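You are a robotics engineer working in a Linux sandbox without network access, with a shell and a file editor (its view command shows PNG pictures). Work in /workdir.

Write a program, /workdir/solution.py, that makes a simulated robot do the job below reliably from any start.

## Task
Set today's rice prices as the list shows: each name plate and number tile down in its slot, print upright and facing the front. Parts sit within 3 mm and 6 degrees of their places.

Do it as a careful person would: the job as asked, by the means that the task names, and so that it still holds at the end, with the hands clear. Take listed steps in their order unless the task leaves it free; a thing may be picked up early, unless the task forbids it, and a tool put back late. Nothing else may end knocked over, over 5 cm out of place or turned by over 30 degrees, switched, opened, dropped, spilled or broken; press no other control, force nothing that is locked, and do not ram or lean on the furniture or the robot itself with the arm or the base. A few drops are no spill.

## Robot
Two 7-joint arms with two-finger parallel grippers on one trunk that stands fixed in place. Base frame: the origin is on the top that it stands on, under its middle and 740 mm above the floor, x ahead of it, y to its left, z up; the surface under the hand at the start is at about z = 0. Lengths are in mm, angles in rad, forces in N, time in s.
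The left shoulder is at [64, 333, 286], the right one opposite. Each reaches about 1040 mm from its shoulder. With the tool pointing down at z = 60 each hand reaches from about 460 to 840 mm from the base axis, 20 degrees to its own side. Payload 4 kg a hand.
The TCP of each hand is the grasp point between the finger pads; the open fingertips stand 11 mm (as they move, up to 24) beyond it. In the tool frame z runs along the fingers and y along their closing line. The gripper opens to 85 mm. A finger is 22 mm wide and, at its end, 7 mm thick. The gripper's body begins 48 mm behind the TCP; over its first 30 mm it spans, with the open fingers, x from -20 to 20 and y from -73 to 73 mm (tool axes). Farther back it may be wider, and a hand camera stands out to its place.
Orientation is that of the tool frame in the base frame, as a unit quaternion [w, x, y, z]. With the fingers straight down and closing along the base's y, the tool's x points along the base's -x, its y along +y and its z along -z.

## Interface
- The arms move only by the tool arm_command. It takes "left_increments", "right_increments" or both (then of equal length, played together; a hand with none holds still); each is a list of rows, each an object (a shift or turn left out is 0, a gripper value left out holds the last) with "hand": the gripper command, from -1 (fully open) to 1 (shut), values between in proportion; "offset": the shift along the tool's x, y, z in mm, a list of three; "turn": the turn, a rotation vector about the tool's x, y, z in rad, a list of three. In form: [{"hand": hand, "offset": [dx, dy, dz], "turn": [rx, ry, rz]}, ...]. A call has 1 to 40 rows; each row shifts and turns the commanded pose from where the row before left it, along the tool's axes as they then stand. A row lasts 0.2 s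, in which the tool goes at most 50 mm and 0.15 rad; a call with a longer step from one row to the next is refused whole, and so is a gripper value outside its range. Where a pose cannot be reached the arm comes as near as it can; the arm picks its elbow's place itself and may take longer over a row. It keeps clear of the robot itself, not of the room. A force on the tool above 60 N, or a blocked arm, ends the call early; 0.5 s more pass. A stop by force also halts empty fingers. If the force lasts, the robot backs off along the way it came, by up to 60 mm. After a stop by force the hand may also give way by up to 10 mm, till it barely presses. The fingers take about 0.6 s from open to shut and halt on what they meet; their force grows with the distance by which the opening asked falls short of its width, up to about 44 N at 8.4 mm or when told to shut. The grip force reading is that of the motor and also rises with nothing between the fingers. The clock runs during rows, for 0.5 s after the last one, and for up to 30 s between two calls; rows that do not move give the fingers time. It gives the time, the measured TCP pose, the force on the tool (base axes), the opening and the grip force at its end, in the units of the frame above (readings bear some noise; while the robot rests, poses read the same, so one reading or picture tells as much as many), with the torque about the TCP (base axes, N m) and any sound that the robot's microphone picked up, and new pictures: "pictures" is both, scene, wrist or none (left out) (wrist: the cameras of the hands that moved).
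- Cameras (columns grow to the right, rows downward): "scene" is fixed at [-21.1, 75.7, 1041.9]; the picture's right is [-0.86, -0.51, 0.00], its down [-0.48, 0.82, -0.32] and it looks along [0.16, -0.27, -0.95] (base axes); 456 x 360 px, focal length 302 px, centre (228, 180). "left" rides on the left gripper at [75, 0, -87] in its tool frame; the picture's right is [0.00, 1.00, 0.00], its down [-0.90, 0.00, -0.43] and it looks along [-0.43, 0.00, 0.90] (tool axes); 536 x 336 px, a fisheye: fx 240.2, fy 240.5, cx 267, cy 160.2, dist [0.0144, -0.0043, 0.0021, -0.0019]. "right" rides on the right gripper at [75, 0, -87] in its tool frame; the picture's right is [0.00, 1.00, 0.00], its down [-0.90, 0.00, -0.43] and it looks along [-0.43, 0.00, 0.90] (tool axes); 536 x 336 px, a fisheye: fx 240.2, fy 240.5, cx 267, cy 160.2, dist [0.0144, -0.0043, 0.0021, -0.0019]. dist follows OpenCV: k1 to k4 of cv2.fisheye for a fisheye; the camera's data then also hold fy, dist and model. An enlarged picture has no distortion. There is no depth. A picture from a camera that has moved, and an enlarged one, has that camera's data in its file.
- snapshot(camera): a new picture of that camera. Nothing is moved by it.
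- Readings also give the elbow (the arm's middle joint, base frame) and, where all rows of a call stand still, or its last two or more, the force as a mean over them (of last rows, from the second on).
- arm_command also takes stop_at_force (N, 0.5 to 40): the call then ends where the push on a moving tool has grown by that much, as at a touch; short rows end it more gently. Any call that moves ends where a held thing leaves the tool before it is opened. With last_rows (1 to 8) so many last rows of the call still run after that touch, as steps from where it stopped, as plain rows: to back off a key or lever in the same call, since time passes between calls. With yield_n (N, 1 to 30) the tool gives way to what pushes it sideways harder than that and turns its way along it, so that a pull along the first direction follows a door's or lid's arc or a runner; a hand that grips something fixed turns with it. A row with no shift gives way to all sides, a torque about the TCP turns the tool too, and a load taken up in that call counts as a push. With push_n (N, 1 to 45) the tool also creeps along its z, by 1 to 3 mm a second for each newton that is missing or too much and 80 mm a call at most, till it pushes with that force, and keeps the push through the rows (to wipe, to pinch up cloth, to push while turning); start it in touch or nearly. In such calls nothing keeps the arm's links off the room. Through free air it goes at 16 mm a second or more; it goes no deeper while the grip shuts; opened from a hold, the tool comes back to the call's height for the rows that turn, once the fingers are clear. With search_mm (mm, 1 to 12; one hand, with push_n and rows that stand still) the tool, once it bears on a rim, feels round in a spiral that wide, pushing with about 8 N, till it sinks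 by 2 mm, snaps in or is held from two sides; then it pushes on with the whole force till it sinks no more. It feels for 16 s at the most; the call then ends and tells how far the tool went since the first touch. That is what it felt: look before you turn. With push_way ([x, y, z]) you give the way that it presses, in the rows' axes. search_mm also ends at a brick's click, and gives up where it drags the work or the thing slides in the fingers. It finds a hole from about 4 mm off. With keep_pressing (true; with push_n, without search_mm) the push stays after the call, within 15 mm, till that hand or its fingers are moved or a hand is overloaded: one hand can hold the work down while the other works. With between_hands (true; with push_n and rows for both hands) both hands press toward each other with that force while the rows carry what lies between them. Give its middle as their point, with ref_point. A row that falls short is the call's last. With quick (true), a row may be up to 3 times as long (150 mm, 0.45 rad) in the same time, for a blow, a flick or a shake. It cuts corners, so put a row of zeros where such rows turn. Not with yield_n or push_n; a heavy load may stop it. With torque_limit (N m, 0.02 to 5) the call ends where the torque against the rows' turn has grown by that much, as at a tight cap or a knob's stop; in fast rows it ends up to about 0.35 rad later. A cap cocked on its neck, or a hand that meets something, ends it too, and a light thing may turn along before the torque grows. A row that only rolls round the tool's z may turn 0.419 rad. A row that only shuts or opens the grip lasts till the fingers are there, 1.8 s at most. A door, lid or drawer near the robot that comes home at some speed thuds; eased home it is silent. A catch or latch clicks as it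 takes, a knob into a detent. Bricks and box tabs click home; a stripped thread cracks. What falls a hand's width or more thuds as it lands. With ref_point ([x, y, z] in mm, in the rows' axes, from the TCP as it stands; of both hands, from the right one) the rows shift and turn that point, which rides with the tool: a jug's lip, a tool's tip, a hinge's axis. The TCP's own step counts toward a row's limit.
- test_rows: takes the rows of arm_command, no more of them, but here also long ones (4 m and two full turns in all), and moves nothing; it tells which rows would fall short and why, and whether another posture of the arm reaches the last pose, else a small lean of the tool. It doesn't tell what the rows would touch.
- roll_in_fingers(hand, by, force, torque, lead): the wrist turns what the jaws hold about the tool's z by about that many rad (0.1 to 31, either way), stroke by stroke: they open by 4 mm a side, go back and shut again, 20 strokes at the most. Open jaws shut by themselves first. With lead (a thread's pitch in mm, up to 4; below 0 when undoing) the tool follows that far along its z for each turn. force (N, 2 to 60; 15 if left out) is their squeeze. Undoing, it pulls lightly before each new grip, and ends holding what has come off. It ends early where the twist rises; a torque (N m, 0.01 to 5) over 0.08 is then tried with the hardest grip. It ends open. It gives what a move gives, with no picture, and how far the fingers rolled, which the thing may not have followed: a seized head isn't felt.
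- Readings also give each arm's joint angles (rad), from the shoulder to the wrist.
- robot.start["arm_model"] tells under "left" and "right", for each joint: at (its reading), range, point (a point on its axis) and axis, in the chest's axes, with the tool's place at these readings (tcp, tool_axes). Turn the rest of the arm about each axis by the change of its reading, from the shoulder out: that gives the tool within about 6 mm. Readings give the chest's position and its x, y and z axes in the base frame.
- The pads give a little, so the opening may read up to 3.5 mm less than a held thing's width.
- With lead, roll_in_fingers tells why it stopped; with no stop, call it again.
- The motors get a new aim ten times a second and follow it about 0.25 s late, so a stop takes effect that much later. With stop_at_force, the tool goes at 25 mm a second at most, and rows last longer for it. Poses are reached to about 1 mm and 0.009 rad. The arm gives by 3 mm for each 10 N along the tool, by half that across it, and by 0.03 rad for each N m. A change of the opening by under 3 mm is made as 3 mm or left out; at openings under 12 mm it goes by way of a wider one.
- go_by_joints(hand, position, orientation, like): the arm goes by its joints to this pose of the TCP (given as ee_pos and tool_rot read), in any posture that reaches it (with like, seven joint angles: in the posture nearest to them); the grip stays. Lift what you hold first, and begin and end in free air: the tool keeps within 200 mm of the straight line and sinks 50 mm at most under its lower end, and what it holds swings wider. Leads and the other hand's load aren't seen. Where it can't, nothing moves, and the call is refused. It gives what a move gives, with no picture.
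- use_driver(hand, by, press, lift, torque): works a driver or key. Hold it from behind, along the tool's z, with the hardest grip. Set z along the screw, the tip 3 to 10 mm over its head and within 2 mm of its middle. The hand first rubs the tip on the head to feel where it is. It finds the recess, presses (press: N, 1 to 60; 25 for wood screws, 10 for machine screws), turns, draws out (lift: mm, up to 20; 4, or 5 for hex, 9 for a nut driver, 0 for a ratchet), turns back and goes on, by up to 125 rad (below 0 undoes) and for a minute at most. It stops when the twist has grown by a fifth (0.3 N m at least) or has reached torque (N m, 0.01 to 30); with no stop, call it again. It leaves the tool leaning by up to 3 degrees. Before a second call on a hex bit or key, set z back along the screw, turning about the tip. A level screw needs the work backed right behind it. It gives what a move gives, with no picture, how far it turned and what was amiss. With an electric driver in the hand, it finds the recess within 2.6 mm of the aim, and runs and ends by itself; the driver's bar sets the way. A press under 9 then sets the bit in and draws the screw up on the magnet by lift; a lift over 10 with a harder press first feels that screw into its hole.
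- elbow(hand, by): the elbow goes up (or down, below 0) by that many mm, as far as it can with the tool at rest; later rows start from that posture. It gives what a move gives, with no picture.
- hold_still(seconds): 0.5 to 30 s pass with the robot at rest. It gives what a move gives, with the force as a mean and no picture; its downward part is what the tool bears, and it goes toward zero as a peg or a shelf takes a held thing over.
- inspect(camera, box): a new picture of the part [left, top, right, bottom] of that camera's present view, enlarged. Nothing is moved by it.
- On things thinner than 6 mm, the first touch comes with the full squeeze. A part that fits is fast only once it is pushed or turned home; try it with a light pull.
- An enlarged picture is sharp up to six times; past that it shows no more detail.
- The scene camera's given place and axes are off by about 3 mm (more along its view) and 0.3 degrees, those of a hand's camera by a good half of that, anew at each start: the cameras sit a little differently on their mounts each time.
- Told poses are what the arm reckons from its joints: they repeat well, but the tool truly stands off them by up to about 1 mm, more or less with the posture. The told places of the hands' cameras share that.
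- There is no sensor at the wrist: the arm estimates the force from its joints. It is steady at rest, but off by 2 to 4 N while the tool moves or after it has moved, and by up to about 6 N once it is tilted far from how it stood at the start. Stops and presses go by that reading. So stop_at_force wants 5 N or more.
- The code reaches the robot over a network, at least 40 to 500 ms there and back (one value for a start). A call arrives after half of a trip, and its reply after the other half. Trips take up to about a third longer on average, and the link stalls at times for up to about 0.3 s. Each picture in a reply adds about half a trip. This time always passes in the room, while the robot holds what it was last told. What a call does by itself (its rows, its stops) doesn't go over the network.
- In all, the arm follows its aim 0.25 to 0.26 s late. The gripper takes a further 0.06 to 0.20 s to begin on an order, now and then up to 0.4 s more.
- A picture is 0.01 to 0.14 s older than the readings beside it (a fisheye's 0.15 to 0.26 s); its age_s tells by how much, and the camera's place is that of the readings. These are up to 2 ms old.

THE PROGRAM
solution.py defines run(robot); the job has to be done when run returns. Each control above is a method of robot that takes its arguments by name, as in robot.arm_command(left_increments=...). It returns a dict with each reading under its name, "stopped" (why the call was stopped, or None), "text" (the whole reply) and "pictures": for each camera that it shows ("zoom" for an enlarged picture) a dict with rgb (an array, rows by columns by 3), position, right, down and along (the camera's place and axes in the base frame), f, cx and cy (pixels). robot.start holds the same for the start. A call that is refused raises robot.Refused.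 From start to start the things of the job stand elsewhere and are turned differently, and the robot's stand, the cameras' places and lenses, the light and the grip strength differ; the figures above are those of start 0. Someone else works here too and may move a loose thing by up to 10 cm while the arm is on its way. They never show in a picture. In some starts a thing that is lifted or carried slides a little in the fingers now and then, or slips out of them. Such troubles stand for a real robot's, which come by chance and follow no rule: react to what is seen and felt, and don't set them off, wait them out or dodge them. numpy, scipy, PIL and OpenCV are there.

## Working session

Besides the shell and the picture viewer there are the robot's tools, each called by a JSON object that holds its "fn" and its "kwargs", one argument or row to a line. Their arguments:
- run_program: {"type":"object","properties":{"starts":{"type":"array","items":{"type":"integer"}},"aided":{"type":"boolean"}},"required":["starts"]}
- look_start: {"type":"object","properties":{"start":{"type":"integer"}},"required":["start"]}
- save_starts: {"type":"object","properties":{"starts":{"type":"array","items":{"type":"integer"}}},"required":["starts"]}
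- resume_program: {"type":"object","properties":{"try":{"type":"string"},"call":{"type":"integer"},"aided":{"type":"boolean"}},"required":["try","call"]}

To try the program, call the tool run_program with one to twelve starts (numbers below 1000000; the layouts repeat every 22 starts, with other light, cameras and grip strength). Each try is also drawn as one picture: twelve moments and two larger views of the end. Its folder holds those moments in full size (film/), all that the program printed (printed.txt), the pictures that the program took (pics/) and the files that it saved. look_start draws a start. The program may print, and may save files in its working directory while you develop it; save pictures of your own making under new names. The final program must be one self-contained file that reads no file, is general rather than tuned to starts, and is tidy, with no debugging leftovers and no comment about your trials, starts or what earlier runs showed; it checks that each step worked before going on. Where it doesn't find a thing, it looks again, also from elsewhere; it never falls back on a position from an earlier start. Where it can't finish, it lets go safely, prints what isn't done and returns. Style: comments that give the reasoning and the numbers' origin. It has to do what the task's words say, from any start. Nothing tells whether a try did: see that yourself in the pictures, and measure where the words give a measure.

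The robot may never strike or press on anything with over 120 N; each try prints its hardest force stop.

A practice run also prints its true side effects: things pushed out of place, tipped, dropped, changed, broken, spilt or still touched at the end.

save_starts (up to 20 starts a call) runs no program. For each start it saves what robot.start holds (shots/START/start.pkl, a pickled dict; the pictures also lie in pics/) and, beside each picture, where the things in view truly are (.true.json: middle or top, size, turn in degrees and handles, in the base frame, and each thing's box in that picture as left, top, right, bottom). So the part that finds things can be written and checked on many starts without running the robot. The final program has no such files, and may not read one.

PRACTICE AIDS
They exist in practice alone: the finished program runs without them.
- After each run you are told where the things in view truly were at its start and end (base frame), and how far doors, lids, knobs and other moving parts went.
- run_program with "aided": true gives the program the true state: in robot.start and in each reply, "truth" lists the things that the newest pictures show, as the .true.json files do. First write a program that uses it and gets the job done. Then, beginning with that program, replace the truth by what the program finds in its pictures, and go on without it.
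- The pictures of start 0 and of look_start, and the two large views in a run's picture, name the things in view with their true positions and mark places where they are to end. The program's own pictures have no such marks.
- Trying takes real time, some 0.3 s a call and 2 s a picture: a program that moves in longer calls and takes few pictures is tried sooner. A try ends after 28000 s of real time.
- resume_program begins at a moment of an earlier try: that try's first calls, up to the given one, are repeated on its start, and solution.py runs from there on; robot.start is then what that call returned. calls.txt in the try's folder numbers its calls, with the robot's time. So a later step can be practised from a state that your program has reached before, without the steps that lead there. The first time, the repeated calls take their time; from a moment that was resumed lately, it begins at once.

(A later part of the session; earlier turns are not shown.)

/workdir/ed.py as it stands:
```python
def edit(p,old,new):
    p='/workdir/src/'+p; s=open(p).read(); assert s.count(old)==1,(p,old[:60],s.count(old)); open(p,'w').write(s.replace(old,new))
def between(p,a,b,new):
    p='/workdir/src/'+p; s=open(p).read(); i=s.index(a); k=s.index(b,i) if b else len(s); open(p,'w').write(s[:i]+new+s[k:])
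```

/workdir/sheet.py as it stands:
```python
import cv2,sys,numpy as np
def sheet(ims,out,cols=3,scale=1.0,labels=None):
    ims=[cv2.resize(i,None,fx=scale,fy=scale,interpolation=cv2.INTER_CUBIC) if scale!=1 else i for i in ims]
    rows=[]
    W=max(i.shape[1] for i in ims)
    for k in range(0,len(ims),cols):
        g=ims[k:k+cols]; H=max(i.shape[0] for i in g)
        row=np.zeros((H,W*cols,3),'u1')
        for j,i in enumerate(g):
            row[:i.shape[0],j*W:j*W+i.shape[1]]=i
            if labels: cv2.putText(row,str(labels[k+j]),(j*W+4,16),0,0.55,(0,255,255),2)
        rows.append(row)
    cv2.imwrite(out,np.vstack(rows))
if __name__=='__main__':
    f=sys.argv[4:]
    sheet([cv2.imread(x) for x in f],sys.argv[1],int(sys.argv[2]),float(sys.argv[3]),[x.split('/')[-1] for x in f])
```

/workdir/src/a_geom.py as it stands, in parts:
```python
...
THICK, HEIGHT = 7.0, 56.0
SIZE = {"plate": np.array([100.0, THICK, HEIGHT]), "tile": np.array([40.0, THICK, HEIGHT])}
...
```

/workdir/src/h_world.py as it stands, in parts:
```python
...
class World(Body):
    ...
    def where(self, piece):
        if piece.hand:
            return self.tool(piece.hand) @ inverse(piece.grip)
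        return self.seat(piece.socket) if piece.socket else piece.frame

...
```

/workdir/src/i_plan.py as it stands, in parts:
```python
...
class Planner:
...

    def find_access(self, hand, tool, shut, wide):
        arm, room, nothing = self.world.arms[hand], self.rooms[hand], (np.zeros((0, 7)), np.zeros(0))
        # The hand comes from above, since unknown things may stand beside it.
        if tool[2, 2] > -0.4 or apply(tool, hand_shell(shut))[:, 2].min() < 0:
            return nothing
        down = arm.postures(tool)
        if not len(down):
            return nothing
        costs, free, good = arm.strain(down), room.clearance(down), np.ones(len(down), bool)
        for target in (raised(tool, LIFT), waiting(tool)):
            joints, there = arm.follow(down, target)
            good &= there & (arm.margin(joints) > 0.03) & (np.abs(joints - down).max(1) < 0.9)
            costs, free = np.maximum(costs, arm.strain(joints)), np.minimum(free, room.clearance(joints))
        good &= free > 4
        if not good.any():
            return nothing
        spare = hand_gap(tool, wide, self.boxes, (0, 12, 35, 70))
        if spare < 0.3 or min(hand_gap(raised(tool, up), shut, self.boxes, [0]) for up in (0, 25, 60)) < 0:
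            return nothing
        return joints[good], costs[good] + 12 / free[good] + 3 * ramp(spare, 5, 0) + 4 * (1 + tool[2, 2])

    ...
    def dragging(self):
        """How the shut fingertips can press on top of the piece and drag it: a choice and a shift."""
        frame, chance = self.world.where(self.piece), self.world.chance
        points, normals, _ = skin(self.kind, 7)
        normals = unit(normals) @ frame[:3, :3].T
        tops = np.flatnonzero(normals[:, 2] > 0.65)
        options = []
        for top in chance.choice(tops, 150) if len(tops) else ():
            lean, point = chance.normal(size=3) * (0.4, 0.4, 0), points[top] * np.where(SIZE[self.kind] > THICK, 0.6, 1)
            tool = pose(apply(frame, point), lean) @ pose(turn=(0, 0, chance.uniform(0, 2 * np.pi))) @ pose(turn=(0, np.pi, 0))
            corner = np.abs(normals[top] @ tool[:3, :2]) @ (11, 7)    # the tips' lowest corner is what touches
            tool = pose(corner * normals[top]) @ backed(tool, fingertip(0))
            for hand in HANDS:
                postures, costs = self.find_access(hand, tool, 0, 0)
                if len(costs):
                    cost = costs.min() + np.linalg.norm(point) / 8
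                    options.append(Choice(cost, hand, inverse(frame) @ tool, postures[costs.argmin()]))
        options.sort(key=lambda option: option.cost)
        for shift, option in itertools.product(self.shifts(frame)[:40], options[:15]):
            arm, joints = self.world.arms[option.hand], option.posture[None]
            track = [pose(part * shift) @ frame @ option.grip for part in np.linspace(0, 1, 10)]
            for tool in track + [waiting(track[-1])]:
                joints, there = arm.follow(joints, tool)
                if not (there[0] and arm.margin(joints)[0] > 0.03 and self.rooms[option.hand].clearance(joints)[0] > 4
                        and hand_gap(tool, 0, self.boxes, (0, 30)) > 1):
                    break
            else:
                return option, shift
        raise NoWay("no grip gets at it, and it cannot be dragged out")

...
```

```bash
cd /workdir && cat src/c_pic.py src/d_fit.py
```

```text
# ---------------------------------------------------------------------------- pictures
WOOD = np.array([4.9, 0.25, 0.45], np.float32)    # the table top's usual tone


def tones(rgb):
    """Brightness, redness and yellowness as logarithms, so that shade and colour cast only shift
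    them. The 12 keeps the grain of dark pixels out."""
    red, green, blue = np.moveaxis(np.log(np.asarray(rgb, np.float32) + 12), -1, 0)
    return np.stack([(red + green + blue) / 3, red - green, green - blue], -1)


def colour_cast(rgb):
    """What a camera adds to all tones. The table top, which fills most of a view, is the grey card."""
    off = tones(rgb[::2, ::2]).reshape(-1, 3) - WOOD
    wood = off[np.all(np.abs(off) < (0.7, 0.22, 0.32), axis=1)]
    return np.median(wood, axis=0) if len(wood) > 400 else np.zeros(3, np.float32)


def crossing(box, eye, rays):
    """How far from the eye each ray enters the box; infinite where it misses."""
    middle, half = box
    origin, rays = (eye - middle[:3, 3]) @ middle[:3, :3], rays @ middle[:3, :3] + 1e-12
    one, other = (-half - origin) / rays, (half - origin) / rays
    enter, leave = np.minimum(one, other).max(-1), np.maximum(one, other).min(-1)
    return np.where((enter < leave) & (leave > 0), enter, np.inf)


class Picture:
    """A picture with its camera. mount corrects the told camera pose, in the camera's own axes.
    boxes and balls cover the robot, which hides what is behind it."""

    def __init__(self, data, mount=np.eye(4), cast=0.0, boxes=(), balls=()):
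        self.data, self.cast, self.boxes, self.balls = data, cast, list(boxes), balls
        self.rgb = np.asarray(data["rgb"], np.float32)
        self.told = pose_of_axes(data["position"], data["right"], data["down"], data["along"])
        self.told[:3, :3] = Rotation.from_matrix(self.told[:3, :3]).as_matrix()
        self.camera = self.told @ mount
        self.eye = self.camera[:3, 3]
        self.focal = np.array([data["f"], data.get("fy", data["f"])])
        self.centre = np.array([data["cx"], data["cy"]])
        self.size = np.array(self.rgb.shape[1::-1])
        self.fisheye = data.get("model") == "fisheye"

    def tones(self):
        return tones(cv2.GaussianBlur(self.rgb, (0, 0), 0.7)) - self.cast

    def bend(self, angle):
        return 1 + sum(k * angle ** (2 * i + 2) for i, k in enumerate(self.data["dist"]))

    def project(self, points, camera=None):
        seen = apply(inverse(self.camera if camera is None else camera), points)
        if self.fisheye:
            radius = np.maximum(np.linalg.norm(seen[..., :2], axis=-1, keepdims=True), 1e-9)
            angle = np.minimum(np.arctan2(radius, seen[..., 2:]), 1.5)
            return seen[..., :2] / radius * angle * self.bend(angle) * self.focal + self.centre
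        return seen[..., :2] / np.maximum(seen[..., 2:], 1e-3) * self.focal + self.centre

    def rays(self, pixels):
        """Unit directions in the base frame."""
        flat = (np.asarray(pixels, float) - self.centre) / self.focal
        along = np.ones(flat.shape[:-1] + (1,))
        if self.fisheye:
            radius = np.maximum(np.linalg.norm(flat, axis=-1, keepdims=True), 1e-9)
            angle = radius / self.bend(radius / self.bend(radius))
            flat, along = flat / radius * np.sin(angle), np.cos(angle)
        return unit(np.concatenate([flat, along], -1)) @ self.camera[:3, :3].T

    def shows(self, pixels):
        inside = ((pixels >= 1) & (pixels <= self.size - 2)).all(-1)
        if self.fisheye:    # the lens's image circle ends about 1.1 rad off its axis
            inside &= np.linalg.norm((pixels - self.centre) / self.focal, axis=-1) < 1.08
        return inside

    def read(self, pixels, layer=None):
        """The colours (or the values of a layer of the picture's size) at these pixels."""
        layer = self.rgb if layer is None else layer
        flat = np.clip(pixels, -10, 10000).astype(np.float32).reshape(-1, 2)
        rows = np.resize(flat, (len(flat) // 1000 + 1, 1000, 2))    # remap takes no very long row
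        values = cv2.remap(layer, rows, None, cv2.INTER_LINEAR)
        return values.reshape(-1, *layer.shape[2:])[:len(flat)].reshape(pixels.shape[:-1] + layer.shape[2:])

    def tone_at(self, points):
        return tones(self.read(self.project(points))) - self.cast

    def depth(self, rays, boxes, balls=()):
        """How far each ray goes till it meets one of the boxes or balls."""
        depth = np.full(len(rays), np.inf)

        def grazing(middle, radius):
            toward = middle - self.eye
            along = rays @ toward
            return np.flatnonzero((toward @ toward - along ** 2 < radius ** 2) & (along > -radius)), along

        for box in boxes:
            near, _ = grazing(box[0][:3, 3], np.linalg.norm(box[1]))
            depth[near] = np.minimum(depth[near], crossing(box, self.eye, rays[near]))
        for ball in balls:
            near, along = grazing(ball[:3], ball[3])
            depth[near] = np.minimum(depth[near], along[near])
        return depth

    def sees(self, points, boxes=()):
        """Which points lie in the picture with nothing between them and the camera. Boxes are taken
        0.1 smaller, so that their own surface counts as seen."""
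        depth = self.depth(unit(points - self.eye), grown(boxes, -0.1) + self.boxes, self.balls)
        return self.shows(self.project(points)) & (depth > np.linalg.norm(points - self.eye, axis=-1) - 0.1)

    def render(self, groups=()):
        """For each pixel the distance to what it should show, and what that is: 0 for the table,
        1 and up for these groups of boxes, -1 for the robot or nothing."""
        pixels = grid(np.arange(self.size[1]), np.arange(self.size[0]))[:, ::-1]
        rays = self.rays(pixels)
        depths = [self.depth(rays, self.boxes, self.balls), self.eye[2] / np.maximum(-rays[:, 2], 0.05)]
        depths = np.array(depths + [self.depth(rays, boxes) for boxes in groups], np.float32)
        labels = np.where(self.shows(pixels), depths.argmin(0) - 1, -1)
        return depths.min(0).reshape(self.size[::-1]), labels.reshape(self.size[::-1])


# ---------------------------------------------------------------------------- fitting models to edges
class Edges:
    """Points on a model's edges, with each edge's direction, in the model's own frame. With bright,
    the edges run anticlockwise (seen from above) round something redder than its surroundings."""

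    def __init__(self, lines, spacing, bright=False):
        points, ways = [], []
        for one, other in lines:
            count = max(3, int(np.linalg.norm(other - one) / spacing))
            points.append(one + np.outer((np.arange(count) + 0.75) / (count + 0.5), other - one))
            ways.append(np.tile(unit(other - one), (count, 1)))
        self.points, self.ways, self.bright = np.concatenate(points), np.concatenate(ways), bright


def ring(corners):
    return list(zip(corners, np.roll(corners, -1, axis=0)))


def top_corners(box):
    return apply(box[0], box[1] * np.array([(-1, -1, 1), (1, -1, 1), (1, 1, 1), (-1, 1, 1)]))


def box_lines(box):
    top = top_corners(box)
    bottom = top - 2 * box[1][2] * box[0][:3, 2]
    return ring(top) + list(zip(top, bottom)) + ring(bottom)


class Sighting:
    """How strong an edge the picture has across each visible point of a model near a pose."""

    def __init__(self, picture, edges, frame, boxes, reach):
        self.picture = picture
        points, ways = apply(frame, edges.points), edges.ways @ frame[:3, :3].T
        self.pixels = picture.project(points)
        run = picture.project(points + ways) - self.pixels
        self.scale = picture.focal[0] / np.linalg.norm(points - picture.eye, axis=1)    # px per mm
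        keep = picture.sees(points, boxes) & (np.linalg.norm(run, axis=1) > 0.25 * self.scale)
        self.points, self.pixels, self.scale, run = edges.points[keep], self.pixels[keep], self.scale[keep], run[keep]
        # Each direction gets the same say, or long edges would drown the short ones that cross them.
        axis = np.abs(edges.ways[keep]).argmax(1)
        self.share = 1 / np.maximum(np.bincount(axis, minlength=3), 0.04 * len(keep) + 2)[axis]
        along = unit(run)
        self.across = np.c_[-along[:, 1], along[:, 0]]
        self.typical = np.median(self.scale) if keep.any() else 1.0
        self.pitch = max(0.5, reach * self.typical / 40)
        count = int((reach * self.typical + 3) / self.pitch)
        self.offsets = np.arange(-count, count + 1) * self.pitch
        lines = self.pixels[:, None] + self.offsets[:, None] * self.across[:, None]
        colours = np.mean([picture.read(lines + aside * along[:, None]) for aside in (-2, -1, 0, 1, 2)], axis=0)
        slope = gaussian_filter1d(colours, max(1.0, 0.9 / self.pitch), axis=1, order=1)
        rise = np.maximum(-slope[..., 0], 0) if edges.bright else np.linalg.norm(slope, axis=-1) * 0.7
        # The step in grey levels that this slope stands for; wood grain makes up to about 15.
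        self.step = rise * 2.5 * max(1.0, 1.2 / self.pitch) * picture.shows(lines)
        self.strength = self.step ** 2 / (self.step ** 2 + (60 if edges.bright else 22) ** 2)

    def shift(self, frame, camera=None):
        """How many px across its edge each point lies from where it was looked for."""
        return ((self.picture.project(apply(frame, self.points), camera) - self.pixels) * self.across).sum(1)

    def support(self, shifts, blur=0.0):
        """The points' edge strengths at these shifts, summed by their shares; blur is in mm."""
        strength = self.strength
        if blur:
            strength = gaussian_filter1d(strength, max(0.3, blur * self.typical / self.pitch), axis=1)
        index = np.rint((shifts - self.offsets[0]) / self.pitch).astype(int)
        return strength[np.arange(len(strength)), np.clip(index, 0, len(self.offsets) - 1)] @ self.share

    def lock(self, frame, within):
        """Tie each point to the strongest edge near where the pose puts it."""
        away = (self.offsets - self.shift(frame)[:, None]) / np.maximum(within * self.scale, 1.5)[:, None]
        step, rows = self.step, np.arange(len(self.step))
        peaks = np.zeros(step.shape, bool)
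        peaks[:, 1:-1] = (step[:, 1:-1] > step[:, :-2]) & (step[:, 1:-1] >= step[:, 2:])
        merit = peaks * self.strength * np.exp(-away ** 2 / 2)
        best = np.clip(merit.argmax(1), 1, step.shape[1] - 2)
        before, at, after = step[rows, best - 1], step[rows, best], step[rows, best + 1]
        part = np.clip((before - after) / np.minimum(2 * (before - 2 * at + after), -1e-6), -0.5, 0.5)
        self.found = self.offsets[best] + part * self.pitch
        self.weight = self.strength[rows, best] * (merit[rows, best] > 0.1)

    def misfit(self, frame, camera=None, firm=False):
        """Residuals in units of the edges' noise (1 px); unless firm, strays are flattened."""
        error = self.shift(frame, camera) - self.found
        return self.weight * (error if firm else np.sign(error) * np.sqrt(np.log1p(error ** 2)))


class Model:
    """A rigid thing: its boxes, which hide its own far edges, its edges, and its half size."""

    def __init__(self, boxes, edges, lever):
        self.boxes, self.edges, self.lever = boxes, edges, lever

    def sight(self, pictures, frame, reach, others):
        return [Sighting(picture, self.edges, frame, placed(frame, self.boxes) + list(others), reach)
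                for picture in pictures]

    def align(self, pictures, frame, spans, others=()):
        """Try all poses within spans (shifts along and turns about the model's own axes) and
        return the one whose edges the pictures show best. The other boxes hide edges."""
        sizes = np.array(spans) * np.repeat((1, self.lever), 3)
        fine = max(sizes.max() / 9, 0.5)
        tries = grid(*[np.linspace(-span, span, 2 * int(np.ceil(size / fine)) + 1) for span, size in zip(spans, sizes)])
        total = -1e-6 * np.abs(tries).sum(1)    # where nothing is seen, the pose stays
        for seen in self.sight(pictures, frame, np.linalg.norm(sizes), others):
            small = np.diag((0.5, 0.5, 0.5, 0.005, 0.005, 0.005))
            slopes = np.array([seen.shift(nudged(frame, change)) / change.max() for change in small])
            total += np.concatenate([seen.support(some @ slopes, fine / 2)
                                     for some in np.array_split(tries, len(tries) // 2000 + 1)])
        return nudged(frame, tries[total.argmax()])

    def polish(self, pictures, frame, freedom, others=()):
        """Least squares on the nearest edges; freedom is how far each of the six directions may
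        be expected to move. Returns the pose and the edges' mean strength, from 0 to 1."""
        freedom, change = np.array(freedom, float), np.zeros(6)
        for within in (1.2, 0.6):
            now = nudged(frame, change * freedom)
            sightings = self.sight(pictures, now, 3.0, others)
            for seen in sightings:
                seen.lock(now, within)
            change = least_squares(lambda c: np.concatenate(
                [seen.misfit(nudged(frame, c * freedom)) for seen in sightings] + [c]), change, max_nfev=25).x
        frame = nudged(frame, change * freedom)
        support = sum(seen.support(seen.shift(frame)) for seen in sightings)
        return frame, support / max(sum(seen.share.sum() for seen in sightings), 1.5)


def piece_model(kind):
    """A piece's edges are rounded, which makes it look 0.2 smaller all round."""
    box, = grown([piece_box(np.eye(4), kind)], -0.2)
    return Model([box], Edges(box_lines(box), 4), np.linalg.norm(box[1]))


# ---------------------------------------------------------------------------- finding board, holders and list
def layers(picture):
    """For each pixel how much it looks like each kind of surface, from its tone against the table's."""
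    light, red, yellow = np.moveaxis(picture.tones() - WOOD, -1, 0)
    foreign = ramp(np.hypot(red - 0.04, 0.8 * yellow), 0.14, 0.26)
    green = ramp(red, -0.30, -0.42) * ramp(yellow, -0.65, -0.5)
    return {"green": green, "wood": 1 - foreign, "foreign": foreign,
            "brown": (1 - foreign) * ramp(red * 3 - light, 0.1, 0.45),
            "paper": ramp(light, -0.1, 0.15) * ramp(yellow, -0.1, -0.2) * ramp(red, -0.45, -0.35)}


def border(length, depth):
    return Edges(ring(top_corners(block(pose(), (length, depth, 0)))), 24).points


class Thing(Model):
    """A model that stands on the table, with marks (layer, weight, points) that say what its
    surfaces and surroundings look like."""

    def __init__(self, boxes, edges, lever, marks):
        super().__init__(boxes, edges, lever)
        self.marks = marks

    def guesses(self, pictures, middle, extent, yaw_span, others):
        """The best six poses for the marks, on a 4 mm and 3 degree grid about the pose middle."""
        cell, pad = 4.0, 70    # the pad is wider than any thing's half
        shape = (2 * np.array(extent) / cell).astype(int) + 1
        corner = middle[:2, 3] - extent
        table = np.stack(np.meshgrid(*[corner[i] + (np.arange(shape[i] + 2 * pad) - pad) * cell for i in (0, 1)],
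                                     indexing="ij"), -1)
        maps = {}
        for picture in pictures:
            look, clear = layers(picture), (picture.render()[1] >= 0).astype(np.float32)
            for z in {z for _, _, points in self.marks for z in points[:, 2]}:
                pixels = picture.project(np.dstack([table, np.full(table.shape[:2], z)]))
                shown = picture.read(pixels, clear)
                for layer in {layer for layer, _, points in self.marks if z in points[:, 2]}:
                    maps[layer, z] = maps.get((layer, z), 0) + (picture.read(pixels, look[layer]) - 0.5) * shown
        yaws = yaw_of(middle) + np.radians(np.arange(-yaw_span, yaw_span + 1, 3))
        scores = np.zeros((len(yaws), *shape), np.float32)
        for score, yaw in zip(scores, yaws):
            for layer, weight, points in self.marks:
                cells = np.rint(apply(flat_pose(0, 0, yaw), points)[:, :2] / cell).astype(int) + pad
                for (i, j), z in zip(cells, points[:, 2]):
                    score += maps[layer, z][i:i + shape[0], j:j + shape[1]] * np.float32(weight / len(points))
        # No thing's middle can be within 40 of another thing.
        scores[:, outside(np.dstack([table, np.full(table.shape[:2], 10)])[pad:-pad, pad:-pad], others) < 40] = -np.inf
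        found = []
        for _ in range(6):
            k, i, j = np.unravel_index(scores.argmax(), scores.shape)
            found.append(flat_pose(*(corner + cell * np.array([i, j])), yaws[k]))
            scores[max(k - 2, 0):k + 3, max(i - 3, 0):i + 4, max(j - 3, 0):j + 4] = -np.inf
        return found

    def likeness(self, pictures, frame, others):
        """How well the visible marks agree with the pictures: 1 for all, 0 for no better than chance."""
        total = 0.0
        looks = [layers(picture) for picture in pictures]
        for layer, weight, points in self.marks:
            points = apply(frame, points)
            hiding = list(others) + ([] if layer == "foreign" else placed(frame, self.boxes))
            values = np.concatenate([picture.read(picture.project(points), look[layer])[picture.sees(points, hiding)]
                                     for picture, look in zip(pictures, looks)])
            total += weight * (2 * values - 1).sum() / max(len(values), len(points) / 4)
        return total / sum(abs(weight) for _, weight, _ in self.marks)

    def settle(self, pictures, frame, span, others=()):
        """The pose on the table, within span of the given one, at which the edges fit; and how well."""
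        frame = flat_pose(*frame[:2, 3], yaw_of(frame))
        while span > 2:
            frame = self.align(pictures, frame, (span, span, 0, 0, 0, span / self.lever), others)
            span /= 3
        return self.polish(pictures, frame, (2, 2, 0.3, 0, 0, 0.02), others)

    def find(self, pictures, middle, extent, yaw_span, others):
        """The best pose in this part of the table, and a mark from 0 to 1 for how sure it is."""
        results = []
        for guess in self.guesses(pictures, middle, extent, yaw_span, others):
            frame, support = self.settle(pictures, guess, 10, others)
            results.append((frame, np.sqrt(support * max(self.likeness(pictures, frame, others), 0))))
        return max(results, key=lambda result: result[1])


def board_thing(filled):
    """The green board with its white rims, and pieces in the slots whose numbers are in filled."""
    treads = np.concatenate([grid(np.linspace(-112, 112, 15), (y - 15, y + 14), [z]) for y, z in TREADS])
    rims = Edges([line for box in RIM_BOXES for line in ring(top_corners(box))], 8, bright=True)
    marks = [("green", 2, treads), ("green", -1, border(BOARD_WIDTH + 50, 4 * STEP_RUN + 50))]
    return Thing(BODIES["board"] + [piece_box(SLOTS[i][1], SLOTS[i][0]) for i in filled], rims, 130, marks)


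def holder_thing(kind, filled):
    """A brown holder with pieces in the seats whose numbers are in filled."""
    length, depth, top = BASES[kind]
    pieces = [box for i in filled for box in placed(SEATS[kind][i], piece_model(kind).boxes)]
    lines = [line for box in BODIES[kind][:1] + pieces for line in box_lines(box)]
    lines += [line for i, box in enumerate(SEAT_BOXES[kind]) if i not in filled for line in ring(top_corners(box))]
    rows = np.array(SEAT_ROWS[kind][1])
    lanes = np.r_[(rows[1:] + rows[:-1]) / 2, 8 - depth / 2, depth / 2 - 8]
    around = border(length + 24, depth + 24)
    marks = [("brown", 1, grid(np.linspace(8 - length / 2, length / 2 - 8, 14), lanes, [top])),
             ("brown", -0.7, around), ("wood", 0.5, around)]
    if filled:
        body = grid(np.arange(8 - SIZE[kind][0] / 2, SIZE[kind][0] / 2, 12), [0], (8, 24))
        marks.append(("foreign", min(1.0, 0.2 * len(filled)), np.concatenate([apply(box[0], body) for box in pieces])))
    return Thing(BODIES[kind] + pieces, Edges(lines, 8), 120, marks)


def list_thing():
    """White paper between the coloured cells, and a green bar under each row."""
    outlines = [(-210, 210, 0, 300)] + CELLS + [(-138, 201, bottom - 7.5, bottom) for _, _, bottom, _ in CELLS[::3]]
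    lines = [line for a, b, c, d in outlines for line in ring(on_sheet([(a, c), (b, c), (b, d), (a, d)]))]
    heights = 41 + 65 * np.arange(4)
    marks = [("paper", 2, on_sheet(grid((-205, -140, -133, 54, 126, 195, 203), heights))),
             ("paper", -1, on_sheet(grid((71, 77, 108, 114, 139, 145, 176, 182), heights))),
             ("green", 0.7, on_sheet(grid(np.linspace(-130, 195, 10), heights - 30)))]
    return Thing(LIST_BOXES[:1], Edges(lines, 16), 220, marks)
```

```bash
cd /workdir && cat src/e_loose.py; cat dev.py t37.py t26.py
```

```text
# ---------------------------------------------------------------------------- telling and finding pieces
def shades(tone):
    """The tones that a paint takes on in full light, with and without gloss, and down to deep shade,
    where much of the light comes off the wood and is warm."""
    light, red, yellow = tone
    green = light - (red - yellow) / 3
    linear = (np.maximum(np.exp([green + red, green, green - yellow]) - 12, 1) / 255) ** 2.2    # sRGB's gamma
    lit = grid(np.r_[np.geomspace(0.06, 1.6, 24), np.geomspace(0.4, 1.3, 12)], (0, 0, 0.006, 0.015, 0.04))
    warm = grid(np.geomspace(0.06, 0.5, 12), np.linspace(0.1, 0.5, 5))
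    colours = np.r_[lit[:, :1] * (linear + lit[:, 1:]), warm[:, :1] * linear * np.exp(warm[:, 1:] * (1, 0, -1.3))]
    return tones(255 * np.minimum(colours, 1) ** (1 / 2.2))


def tone_gap(one, other):
    """Brightness depends much on the light, so it counts little."""
    return np.linalg.norm((one - other) * (0.2, 1, 1), axis=-1)


def top_tone(picture, kind, frame):
    """The tone of a piece's top, which is blank and lit like the list; None if it is hidden."""
    half = SIZE[kind][0] / 2 - 3
    points = apply(frame, grid(np.linspace(-half, half, 16), (-1.5, 0, 1.5), [HEIGHT / 2]))
    points = points[picture.sees(points)]
    return np.median(picture.tone_at(points), axis=0) if len(points) > 10 else None


TONE_LOW, TONE_STEP, TONE_BINS = np.array([2.2, -1.7, -1.5]), np.array([0.15, 0.05, 0.05]), (26, 70, 72)


def tone_bins(tone):
    return tuple(np.moveaxis(np.clip((tone - TONE_LOW) / TONE_STEP, 0, np.array(TONE_BINS) - 1).astype(int), -1, 0))


def tone_density(samples, blur):
    """How often each tone occurs: a histogram, blurred by so many bins."""
    counts = np.bincount(np.ravel_multi_index(tone_bins(samples), TONE_BINS), minlength=np.prod(TONE_BINS))
    return gaussian_filter(counts.reshape(TONE_BINS).astype(np.float32) / max(len(samples), 1), blur)


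def skin(kind, spacing):
    """Points on a piece's surface; their normals, as long as the area that each stands for; and
    which of them may bear print, whichever way up the piece is."""
    size = SIZE[kind]
    ticks = [((np.arange(count) + 0.5) / count - 0.5) * side for count, side in zip(np.ceil(size / spacing), size)]
    points, normals = [], []
    for axis, sign in itertools.product(range(3), (-1, 1)):
        face = grid(*[[sign * size[i] / 2] if i == axis else ticks[i] for i in range(3)])
        points.append(face)
        normals.append(np.tile(np.eye(3)[axis] * sign * size.prod() / size[axis] / len(face), (len(face), 1)))
    points = np.concatenate(points)
    inked = (np.abs(points[:, 0]) < PRINT_WIDTH[kind] / 2) & (np.abs(points[:, 2]) < HEIGHT / 2 - 4)
    return points, np.concatenate(normals), inked


class Clue:
    """For each pixel of a picture the odds, from -1 to 1, that it shows a wanted piece rather than
    what should be there. usual holds the tone densities of the table and of each group of boxes.
    The robot's pixels count for nothing, unless the piece is aloft and so may be in front of them."""

    def __init__(self, picture, groups, usual, wanted, aloft=False):
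        self.picture = picture
        self.depth, labels = picture.render(groups)
        bins = tone_bins(picture.tones())
        # The small terms make a tone that fits neither count against the piece.
        odds = np.log((wanted[bins] + 3e-6) / (np.array(usual)[(np.maximum(labels, 0),) + bins] + 1e-5))
        least = 0.7 * ramp(wanted[bins], 1e-5, 1e-4) - 1    # and one that fits both counts little
        self.odds = (np.clip(odds / 1.5, least, 1) * ((labels >= 0) | aloft)).astype(np.float32)

    def at(self, points, odds=None):
        """The odds at these points, and which of them nothing known hides (with 4 mm of doubt)."""
        pixels = self.picture.project(points)
        seen = np.linalg.norm(points - self.picture.eye, axis=-1) < self.picture.read(pixels, self.depth) + 4
        return self.picture.read(pixels, self.odds if odds is None else odds) * seen, seen


def held_clue(picture, box, paint):
    """In a hand a piece is lit otherwise and may have anything behind it. So the tones are learnt from
    this picture: those near its paint where it should be, and all that lie 10 or more outside that."""
    tone = picture.tones()
    own = (picture.render([[box]])[1] == 1) & (paint[tone_bins(tone)] > 1e-5)
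    rest = picture.render([grown([box], 10)])[1] != 1
    blur = (0.8, 0.7, 0.7)
    return Clue(picture, [], [tone_density(tone[rest], blur)], paint / 4 + tone_density(tone[own], blur), aloft=True)


def agreement(clues, places):
    """How strongly the clues agree that the piece is at each place."""
    total, views = np.zeros(len(places)), np.zeros(len(places))
    for clue in clues:
        blur = 4 * clue.picture.focal[0] / np.linalg.norm(places.mean(0) - clue.picture.eye)    # 4 mm, in px
        odds, seen = clue.at(places, cv2.GaussianBlur(np.maximum(clue.odds, -0.3), (0, 0), blur))
        total, views = total + odds, views + seen
    return total / np.sqrt(np.maximum(views, 2))


def peaks(places, scores, count):
    """The best few places, about a piece's size apart."""
    found = []
    while len(found) < count and scores.max() > 0.1:
        found.append(places[scores.argmax()])
        scores = scores * (np.linalg.norm(places - found[-1], axis=1) > 45)
    return found


def cover(clues, kind, middles, turns, spacing):
    """For pieces in these poses: the odds summed over their visible area, and that area. A wrong colour
    counts little where print may be, and not at all on a face seen so aslant that it mirrors."""
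    points, normals, inked = skin(kind, spacing)
    places, facing = points @ turns.transpose(0, 2, 1) + middles[:, None], normals @ turns.transpose(0, 2, 1)
    total = visible = 0
    for clue in clues:
        odds, seen = clue.at(places)
        toward = clue.picture.eye - places
        area = np.maximum((unit(toward) * facing).sum(-1), 0) * seen
        matt = ramp(area / np.linalg.norm(normals, axis=1), 0.25, 0.45)
        squares = (toward ** 2).sum(-1)
        area *= squares.mean() / squares    # what is nearer fills more of the picture
        total = total + (area * np.where(odds > 0, odds, odds * matt * np.where(inked, 0.35, 1))).sum(1)
        visible = visible + (area * np.maximum(matt, odds)).sum(1)
    return total, visible


def lying(clues, kind, near):
    """Four poses near a place in which a piece covers the clues' odds best. Of 8000 random poses,
    most of them flat or on edge, the best are kept and shaken, by ever less."""
    chance, children = np.random.default_rng(0), 60
    middles = near + chance.normal(size=(8000, 3)) * SIZE[kind].sum() / 9
    middles[:, 2] = np.abs(middles[:, 2])
    resting = chance.random((6000, 3)) * (np.pi, 0, 0) + np.tile([(0, 0, 0), (0, 1, 0), (0, 0, 1)], (2000, 1)) * np.pi / 2
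    turns = Rotation.from_quat(np.r_[Rotation.from_euler("ZYX", resting).as_quat(), chance.normal(size=(2000, 4))])
    best = np.argsort(-cover(clues, kind, middles, turns.as_matrix(), 12)[0])[:16]
    for step in np.geomspace(8, 0.7, 16):
        parents = np.repeat(best, children)
        shake = chance.normal(size=(len(parents), 2, 3)) * chance.random((len(parents), 2, 1)) * step
        shake[::children] = 0
        middles, turns = middles[parents] + shake[:, 0], Rotation.from_rotvec(shake[:, 1] / 20) * turns[parents]
        scores = cover(clues, kind, middles, turns.as_matrix(), 9 if step > 2 else 5)[0].reshape(-1, children)
        best = (np.arange(len(scores)) * children + scores.argmax(1))[np.argsort(-scores.max(1))]
        best = best[:max(4, len(best) - 1)]
    return [pose(middles[i], turns[i].as_rotvec()) for i in best]


def slid(clues, kind, frame, free):
    """Six poses near frame in which a piece covers the clues' odds best, of those that differ from it
    in the free directions only, by up to 18 mm and 0.36 rad."""
    steps = grid(*[np.arange(-9, 10, 1 + (i > 2) / 2) if is_free else [0] for i, is_free in enumerate(free)])
    changes = steps * np.repeat((2, 0.04), 3)
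    turns = frame[:3, :3] @ Rotation.from_rotvec(changes[:, 3:]).as_matrix()
    scores = cover(clues, kind, apply(frame, changes[:, :3]), turns, 4)[0] - 3 * np.linalg.norm(steps, axis=1)
    found = []
    for _ in range(6):
        found.append(nudged(frame, changes[scores.argmax()]))
        scores[np.abs(steps - steps[scores.argmax()]).max(1) < 1.6] = -np.inf
    return found


def against_flips(picture, kind, frame, others):
    """For each of the FLIPS, how many 1 mm rows of the face in view speak against it. The print
    reaches from 8 below the front's middle to 20 above it, and all else is blank."""
    toward = unit(apply(inverse(frame), picture.eye))[1]
    against = np.zeros(4)
    if abs(toward) < 0.25:
        return against
    half = SIZE[kind][0] / 2 - 4
    for z in np.r_[-19:-12, -5:6, 13:20]:
        points = apply(frame, grid(np.arange(-half, half + 1), [np.sign(toward) * THICK / 2], [z]))
        if picture.sees(points, others).all():
            # Print is lighter or darker than both ends of its row; a shadow's edge is not.
            light = gaussian_filter1d(picture.tone_at(points)[:, 0], 0.7)
            inked = max(light.max() - light[[0, -1]].max(), light[[0, -1]].min() - light.min()) > 0.25
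            for number, flip in enumerate(FLIPS):
                against[number] += inked != (toward * flip[1, 1] < 0 and z * flip[2, 2] > -8)
    return against


import glob
exec(''.join(open(f).read() for f in sorted(glob.glob('/workdir/src/[a-y]_*.py'))))
import pickle, json, time, sys
from sheet import sheet
np.set_printoptions(suppress=True,precision=2,linewidth=170)
def start(s): return pickle.load(open(f'/workdir/shots/{s}/start.pkl','rb'))
def truth(s):
    T={}
    for c in ['scene','left','right']:
        for t in json.load(open(f'/workdir/shots/{s}/pics/000_{c}.true.json'))['things']: T[(t['name'],tuple(t['centre']))]=t
    T=list(T.values()); o={}
    for t in T:
        if 'eight' in t['name']: o['tile']=flat_pose(*t['centre'][:2],np.radians(t['yaw']))
        if 'list' in t['name']: o['list']=flat_pose(*t['centre'][:2],np.radians(t['yaw']))
    P=[t for t in T if 'rice plate' in t['name']]
    o['plate']=flat_pose(*np.mean([t['centre'][:2] for t in P],0),np.radians(P[0]['yaw']))
    return o
def xy(F): return np.array([F[0,3],F[1,3],F[2,3],np.degrees(yaw_of(F))])
def draw(p,edges,F,boxes=(),scale=1,im=None,col=(255,0,255)):
    if im is None: im=cv2.resize(p.rgb.astype('u1'),None,fx=scale,fy=scale,interpolation=cv2.INTER_CUBIC)
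    P=apply(F,edges.points); ok=p.sees(P,boxes)
    for u in p.project(P[ok]): cv2.circle(im,tuple(np.rint(((u+.5)*scale-.5)*8).astype(int)),6,col,-1,cv2.LINE_AA,3)
    return im
def load_log(run):
    L=pickle.load(open(glob.glob(f'/workdir/runs/{run}/log.pkl')[0],'rb'))
    for e in L:
        d=dict(e['data']); d['rgb']=cv2.imdecode(d['rgb'],1); e['data']=d
    return L
def show(run,idx,out='/workdir/view/a.png',cols=4,scale=0.75):
    L=load_log(run); sheet([L[i]['data']['rgb'][...,::-1] for i in idx],out,cols,scale,idx)
class FakeRobot:
    class Refused(Exception): pass
    def __init__(s,st): s.start=st
def job_at(s,e=None,cls=None):
    j=(cls or globals().get('Job',World))(FakeRobot(start(s%22 if s>21 else s)))
    if e: set_state(j,e)
    return j
def set_state(j,e):
    j.frames=dict(e['frames']); j.reading.update(e['reading'])
    if 'pieces' in e:
        for p,d in zip(j.pieces,e['pieces']): p.__dict__.update(d)
        j.cast=e['cast']; j.mount=dict(e['mounts'])
    else:
        for p,so in zip(j.pieces,e['sockets']): p.socket=so; p.lost=so is None; p.frame=pose((300,0,0)) if so is None else None
        if e['mount'] is not None: j.mount[e['camera']]=e['mount']
def pic(j,e):
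    set_state(j,e); return j.picture(e['camera'],e['data'])
# planning for the recorded drops
from dev import *
order=[1,5,7,3,6,4,0,10,11,2,12,8]
def put_arm(j,hand,q):
    T=j.arms[hand].tool_at(q); j.reading[hand+'_joint angles']=q; j.reading[hand+'_ee_pos']=T[:3,3]; j.reading[hand+'_tool_rot']=np.roll(Rotation.from_matrix(T[:3,:3]).as_quat(),1)
def gtxt(g): return f"{g[:3,3].round()} w{g[:3,2].round(1)} c{np.abs(g[:3,1]).argmax()}"
def snap(piece,frame):
    corners = shell([piece_box(frame, piece.kind)], 100)
    if corners[:, 2].max() < THICK + 3 and abs(frame[2, 1]) > 0.995:
        x, y = unit(frame[:3, 0] * (1, 1, 0)), np.sign(frame[2, 1]) * UP
        frame = pose_of_axes((*frame[:2, 3], THICK / 2), x, y, np.cross(x, y))
    return frame
def plan(j,piece,goal):
    t=time.time(); txt=[]
    try:
        for step in range(6):
            P=Planner(j,piece,goal)
            if not piece.hand:
                c=P.taking()
                if not c:
                    c,shift=P.dragging(); T=j.where(piece)@c.grip; txt.append(f"DRAG {c.hand[0]} {c.cost:.1f} way {T[:3,2].round(1)} by {shift.round()}"); F=pose(shift)@piece.frame
                    if F[2,3]>6:
                        break
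                    piece.rest(F); continue
                txt.append(f"take {c.hand[0]} {c.cost:.1f} {gtxt(c.grip)}")
                o=other_hand(c.hand); put_arm(j,o,j.park_posture(o)); j.parked={o}
                put_arm(j,c.hand,c.posture); piece.hand,piece.grip,piece.socket=c.hand,c.grip,None; j.reading[c.hand+'_gripper_width']=pinched(piece.kind,c.grip)
                if len(piece.likely_flips())>1: piece.against[1:]+=99; txt.append('show')
                continue
            c=P.outlet(piece.hand,piece.grip)
            if c:
                txt.append(f"put {c.socket}"); j.room(c.hand).way(j.joints(c.hand),c.posture,j.load(c.hand)); put_arm(j,c.hand,c.posture); piece.rest(None,c.socket)
                if c.socket==goal: break
                continue
            giver=piece.hand; taker=other_hand(giver); j.reading[taker+'_gripper_width']=21
            for n,g in enumerate(first(12,P.receiving(giver,piece.grip))):
                offer,wait=P.meeting(g,100)
                if offer is not None: break
            else: raise NoWay('no meeting')
            j.room(giver).way(j.joints(giver),offer,j.load(giver)); put_arm(j,giver,offer)
            j.room(taker).way(j.joints(taker),wait,j.load(taker)); F=j.where(piece)
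            put_arm(j,taker,j.arms[taker].follow(wait[None],F@g)[0][0]); put_arm(j,giver,j.arms[giver].follow(offer[None],backed(j.tool(giver),100))[0][0])
            piece.hand,piece.grip=taker,g; j.reading[taker+'_gripper_width']=7; j.parked=set(); txt.append(f"over({n}) {gtxt(g)}")
            q=j.park_posture(giver); j.room(giver).way(j.joints(giver),q,j.load(giver)); put_arm(j,giver,q); j.parked={giver}
    except Trouble as e: txt.append(f'FAIL {e}')
    return ' | '.join(txt)+f' {time.time()-t:.0f}s'
if __name__=='__main__':
  ONLY=sys.argv[2:]
  for f in sys.argv[1].split(','):
    for s,d,k,F,against,frames,sockets,tc in pickle.load(open(f'keep/loose_{f}.pkl','rb')):
        if ONLY and f'{s}.{d}' not in ONLY: continue
        j=job_at(s); j.frames=dict(frames)
        for p,so in zip(j.pieces,sockets):
            p.socket=so
            if so is None: p.rest(pose((300,0,0)),lost=True)
        piece=j.pieces[k]; F=snap(piece,F); piece.rest(F); piece.against=against.copy()
        used={p.socket for p in j.pieces}
        goal=('board',order.index(k)) if k in order and ('board',order.index(k)) not in used else next(('board',n) for n in range(12) if SLOTS[n][0]==piece.kind and ('board',n) not in used)
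        print(s,d,piece.kind,F[:3,3].round(),'up',F[2,:3].round(1),len(piece.likely_flips()),plan(j,piece,goal),flush=True)
# loose pieces offline with the real classes
from dev import *
def surveyed(s,L):
    j=job_at(s,cls=Surveyor); cells,T=pickle.load(open(f'/tmp/col_{s}.pkl','rb'))
    mounts={e['camera']:e['mount'] for e in L if e['mount'] is not None}
    j.album=[pic(j,e) for e in L[:12]]; j.overview=j.album[:3]; set_state(j,L[12]); j.mount.update(mounts)
    j.cells=list(cells)
    for q,t in zip(j.pieces,T): q.tone=t[0]
    j.match(); j.learn_scenery(); return j
def cases(starts):
  for s in starts:
    L=load_log(f'009_start{s}'); j=surveyed(s,L)
    for d in sorted({e['extra']['drop'] for e in L if 'drop' in e['extra']}):
        E=[e for e in L if e['extra'].get('drop')==d]; near=[e for e in E if e['extra']['view']=='near']
        if near: yield s,d,j,j.pieces[E[0]['extra']['piece']],[e for e in E if e['extra']['view']=='far'],near
if __name__=='__main__':
  ims=[];lab=[];out=[]
  for s,d,j,piece,far,near in cases(map(int,sys.argv[1:])):
    t=time.time(); true=near[0]['extra']['true']; tc=np.array(true['centre'])
    P=[pic(j,e) for e in near]
    F,sure=j.best_pose(piece,P,tc+(12,-9,0))
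    # false alarms: the same pictures, asking for the pieces still in their holders far away
    rng=np.random.default_rng(d); fa=[]
    for q in rng.permutation([q for q in j.pieces if q.socket and np.linalg.norm(j.where(q)[:3,3]-tc)>170])[:1]:
        so=q.socket; q.rest(pose(tc),lost=True); piece.rest(F); fa.append((j.pieces.index(q),round(float(j.best_pose(q,P,tc+(12,-9,0))[1]),2))); q.rest(None,so)
    piece.rest(F); piece.against=np.zeros(4)
    for p in P: piece.learn(against_flips(p,piece.kind,piece.frame,j.boxes(but=piece)))
    F=piece.frame
    print(s,d,true['name'][:12],'n',len(P),f'sure {sure:.2f}','false',fa,'err',F[:3,3]-tc,'tilt',round(np.degrees(np.arccos(abs(F[2,2])))),true['tilt'],'against',piece.against,f'{time.time()-t:.1f}s',flush=True)
    M=piece_model(piece.kind); p=min(P,key=lambda p:unit(apply(inverse(F),p.eye))[1]); im=draw(p,M.edges,F,placed(F,M.boxes))
    a,b=p.project(apply(F,[[0,-3.5,0],[0,-3.5,40]])).astype(int); cv2.arrowedLine(im,tuple(a),tuple(b),(0,255,255) if apply(inverse(F),p.eye)[1]<0 else (255,0,0),2)
    im=np.pad(im,((120,120),(120,120),(0,0))); ims.append(im[a[1]:a[1]+240,a[0]:a[0]+240,::-1]); lab.append(f"{s}.{d}")
    out.append((s,d,j.pieces.index(piece),F,piece.against.copy(),near[-1]['frames'],near[-1]['sockets'],tc))
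  sheet(ims,f'view/a{sys.argv[1]}.png',6,1,lab); pickle.dump(out,open(f'/tmp/loose_{sys.argv[1]}.pkl','wb'))
```

```bash
cd /workdir && cat > /tmp/e1.py <<'EOF'
from ed import *
edit('i_plan.py','''    def find_access(self, hand, tool, shut, wide):
''','''    def find_access(self, hand, tool, shut, wide, rises=(0, 25, 60)):
''')
edit('i_plan.py','''self.boxes, [0]) for up in (0, 25, 60)) < 0:''','''self.boxes, [0]) for up in rises) < 0:''')
edit('i_plan.py','''        for top in chance.choice(tops, 150) if len(tops) else ():
            lean, point = chance.normal(size=3) * (0.4, 0.4, 0), points[top] * np.where(SIZE[self.kind] > THICK, 0.6, 1)
''','''        for top in chance.choice(tops, 600) if len(tops) else ():
            if len(options) >= 60:
                break
            lean, point = chance.normal(size=3) * (0.45, 0.45, 0), points[top] * np.where(SIZE[self.kind] > THICK, 0.6, 1)
''')
edit('i_plan.py','''self.find_access(hand, tool, 0, 0)''','''self.find_access(hand, tool, 0, 0, rises=[0])''')
EOF
python3 /tmp/e1.py && cp keep/col_*.pkl /tmp/ 2>/dev/null; export OMP_NUM_THREADS=1; (timeout 500 python3 t37.py 8 8.7 &  timeout 500 python3 t37.py 13 14.5; wait)
```

```text
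14 5 tile [ 524. -189.    8.] up [-0.  1.  0.] 2 FAIL no grip gets at it, and it cannot be dragged out 19s
8 7 tile [ 135. -353.    4.] up [-0. -1.  0.] 1 DRAG l 4.0 way [-0.3 -0.3 -0.9] by [  0. 180.  -0.] | take l 11.7 [  0. -20.   0.] w[0. 1. 0.] c0 | over(0) [ 0.  0. 20.] w[ 0.  0. -1.] c1 | put ('board', 4) 25s
```

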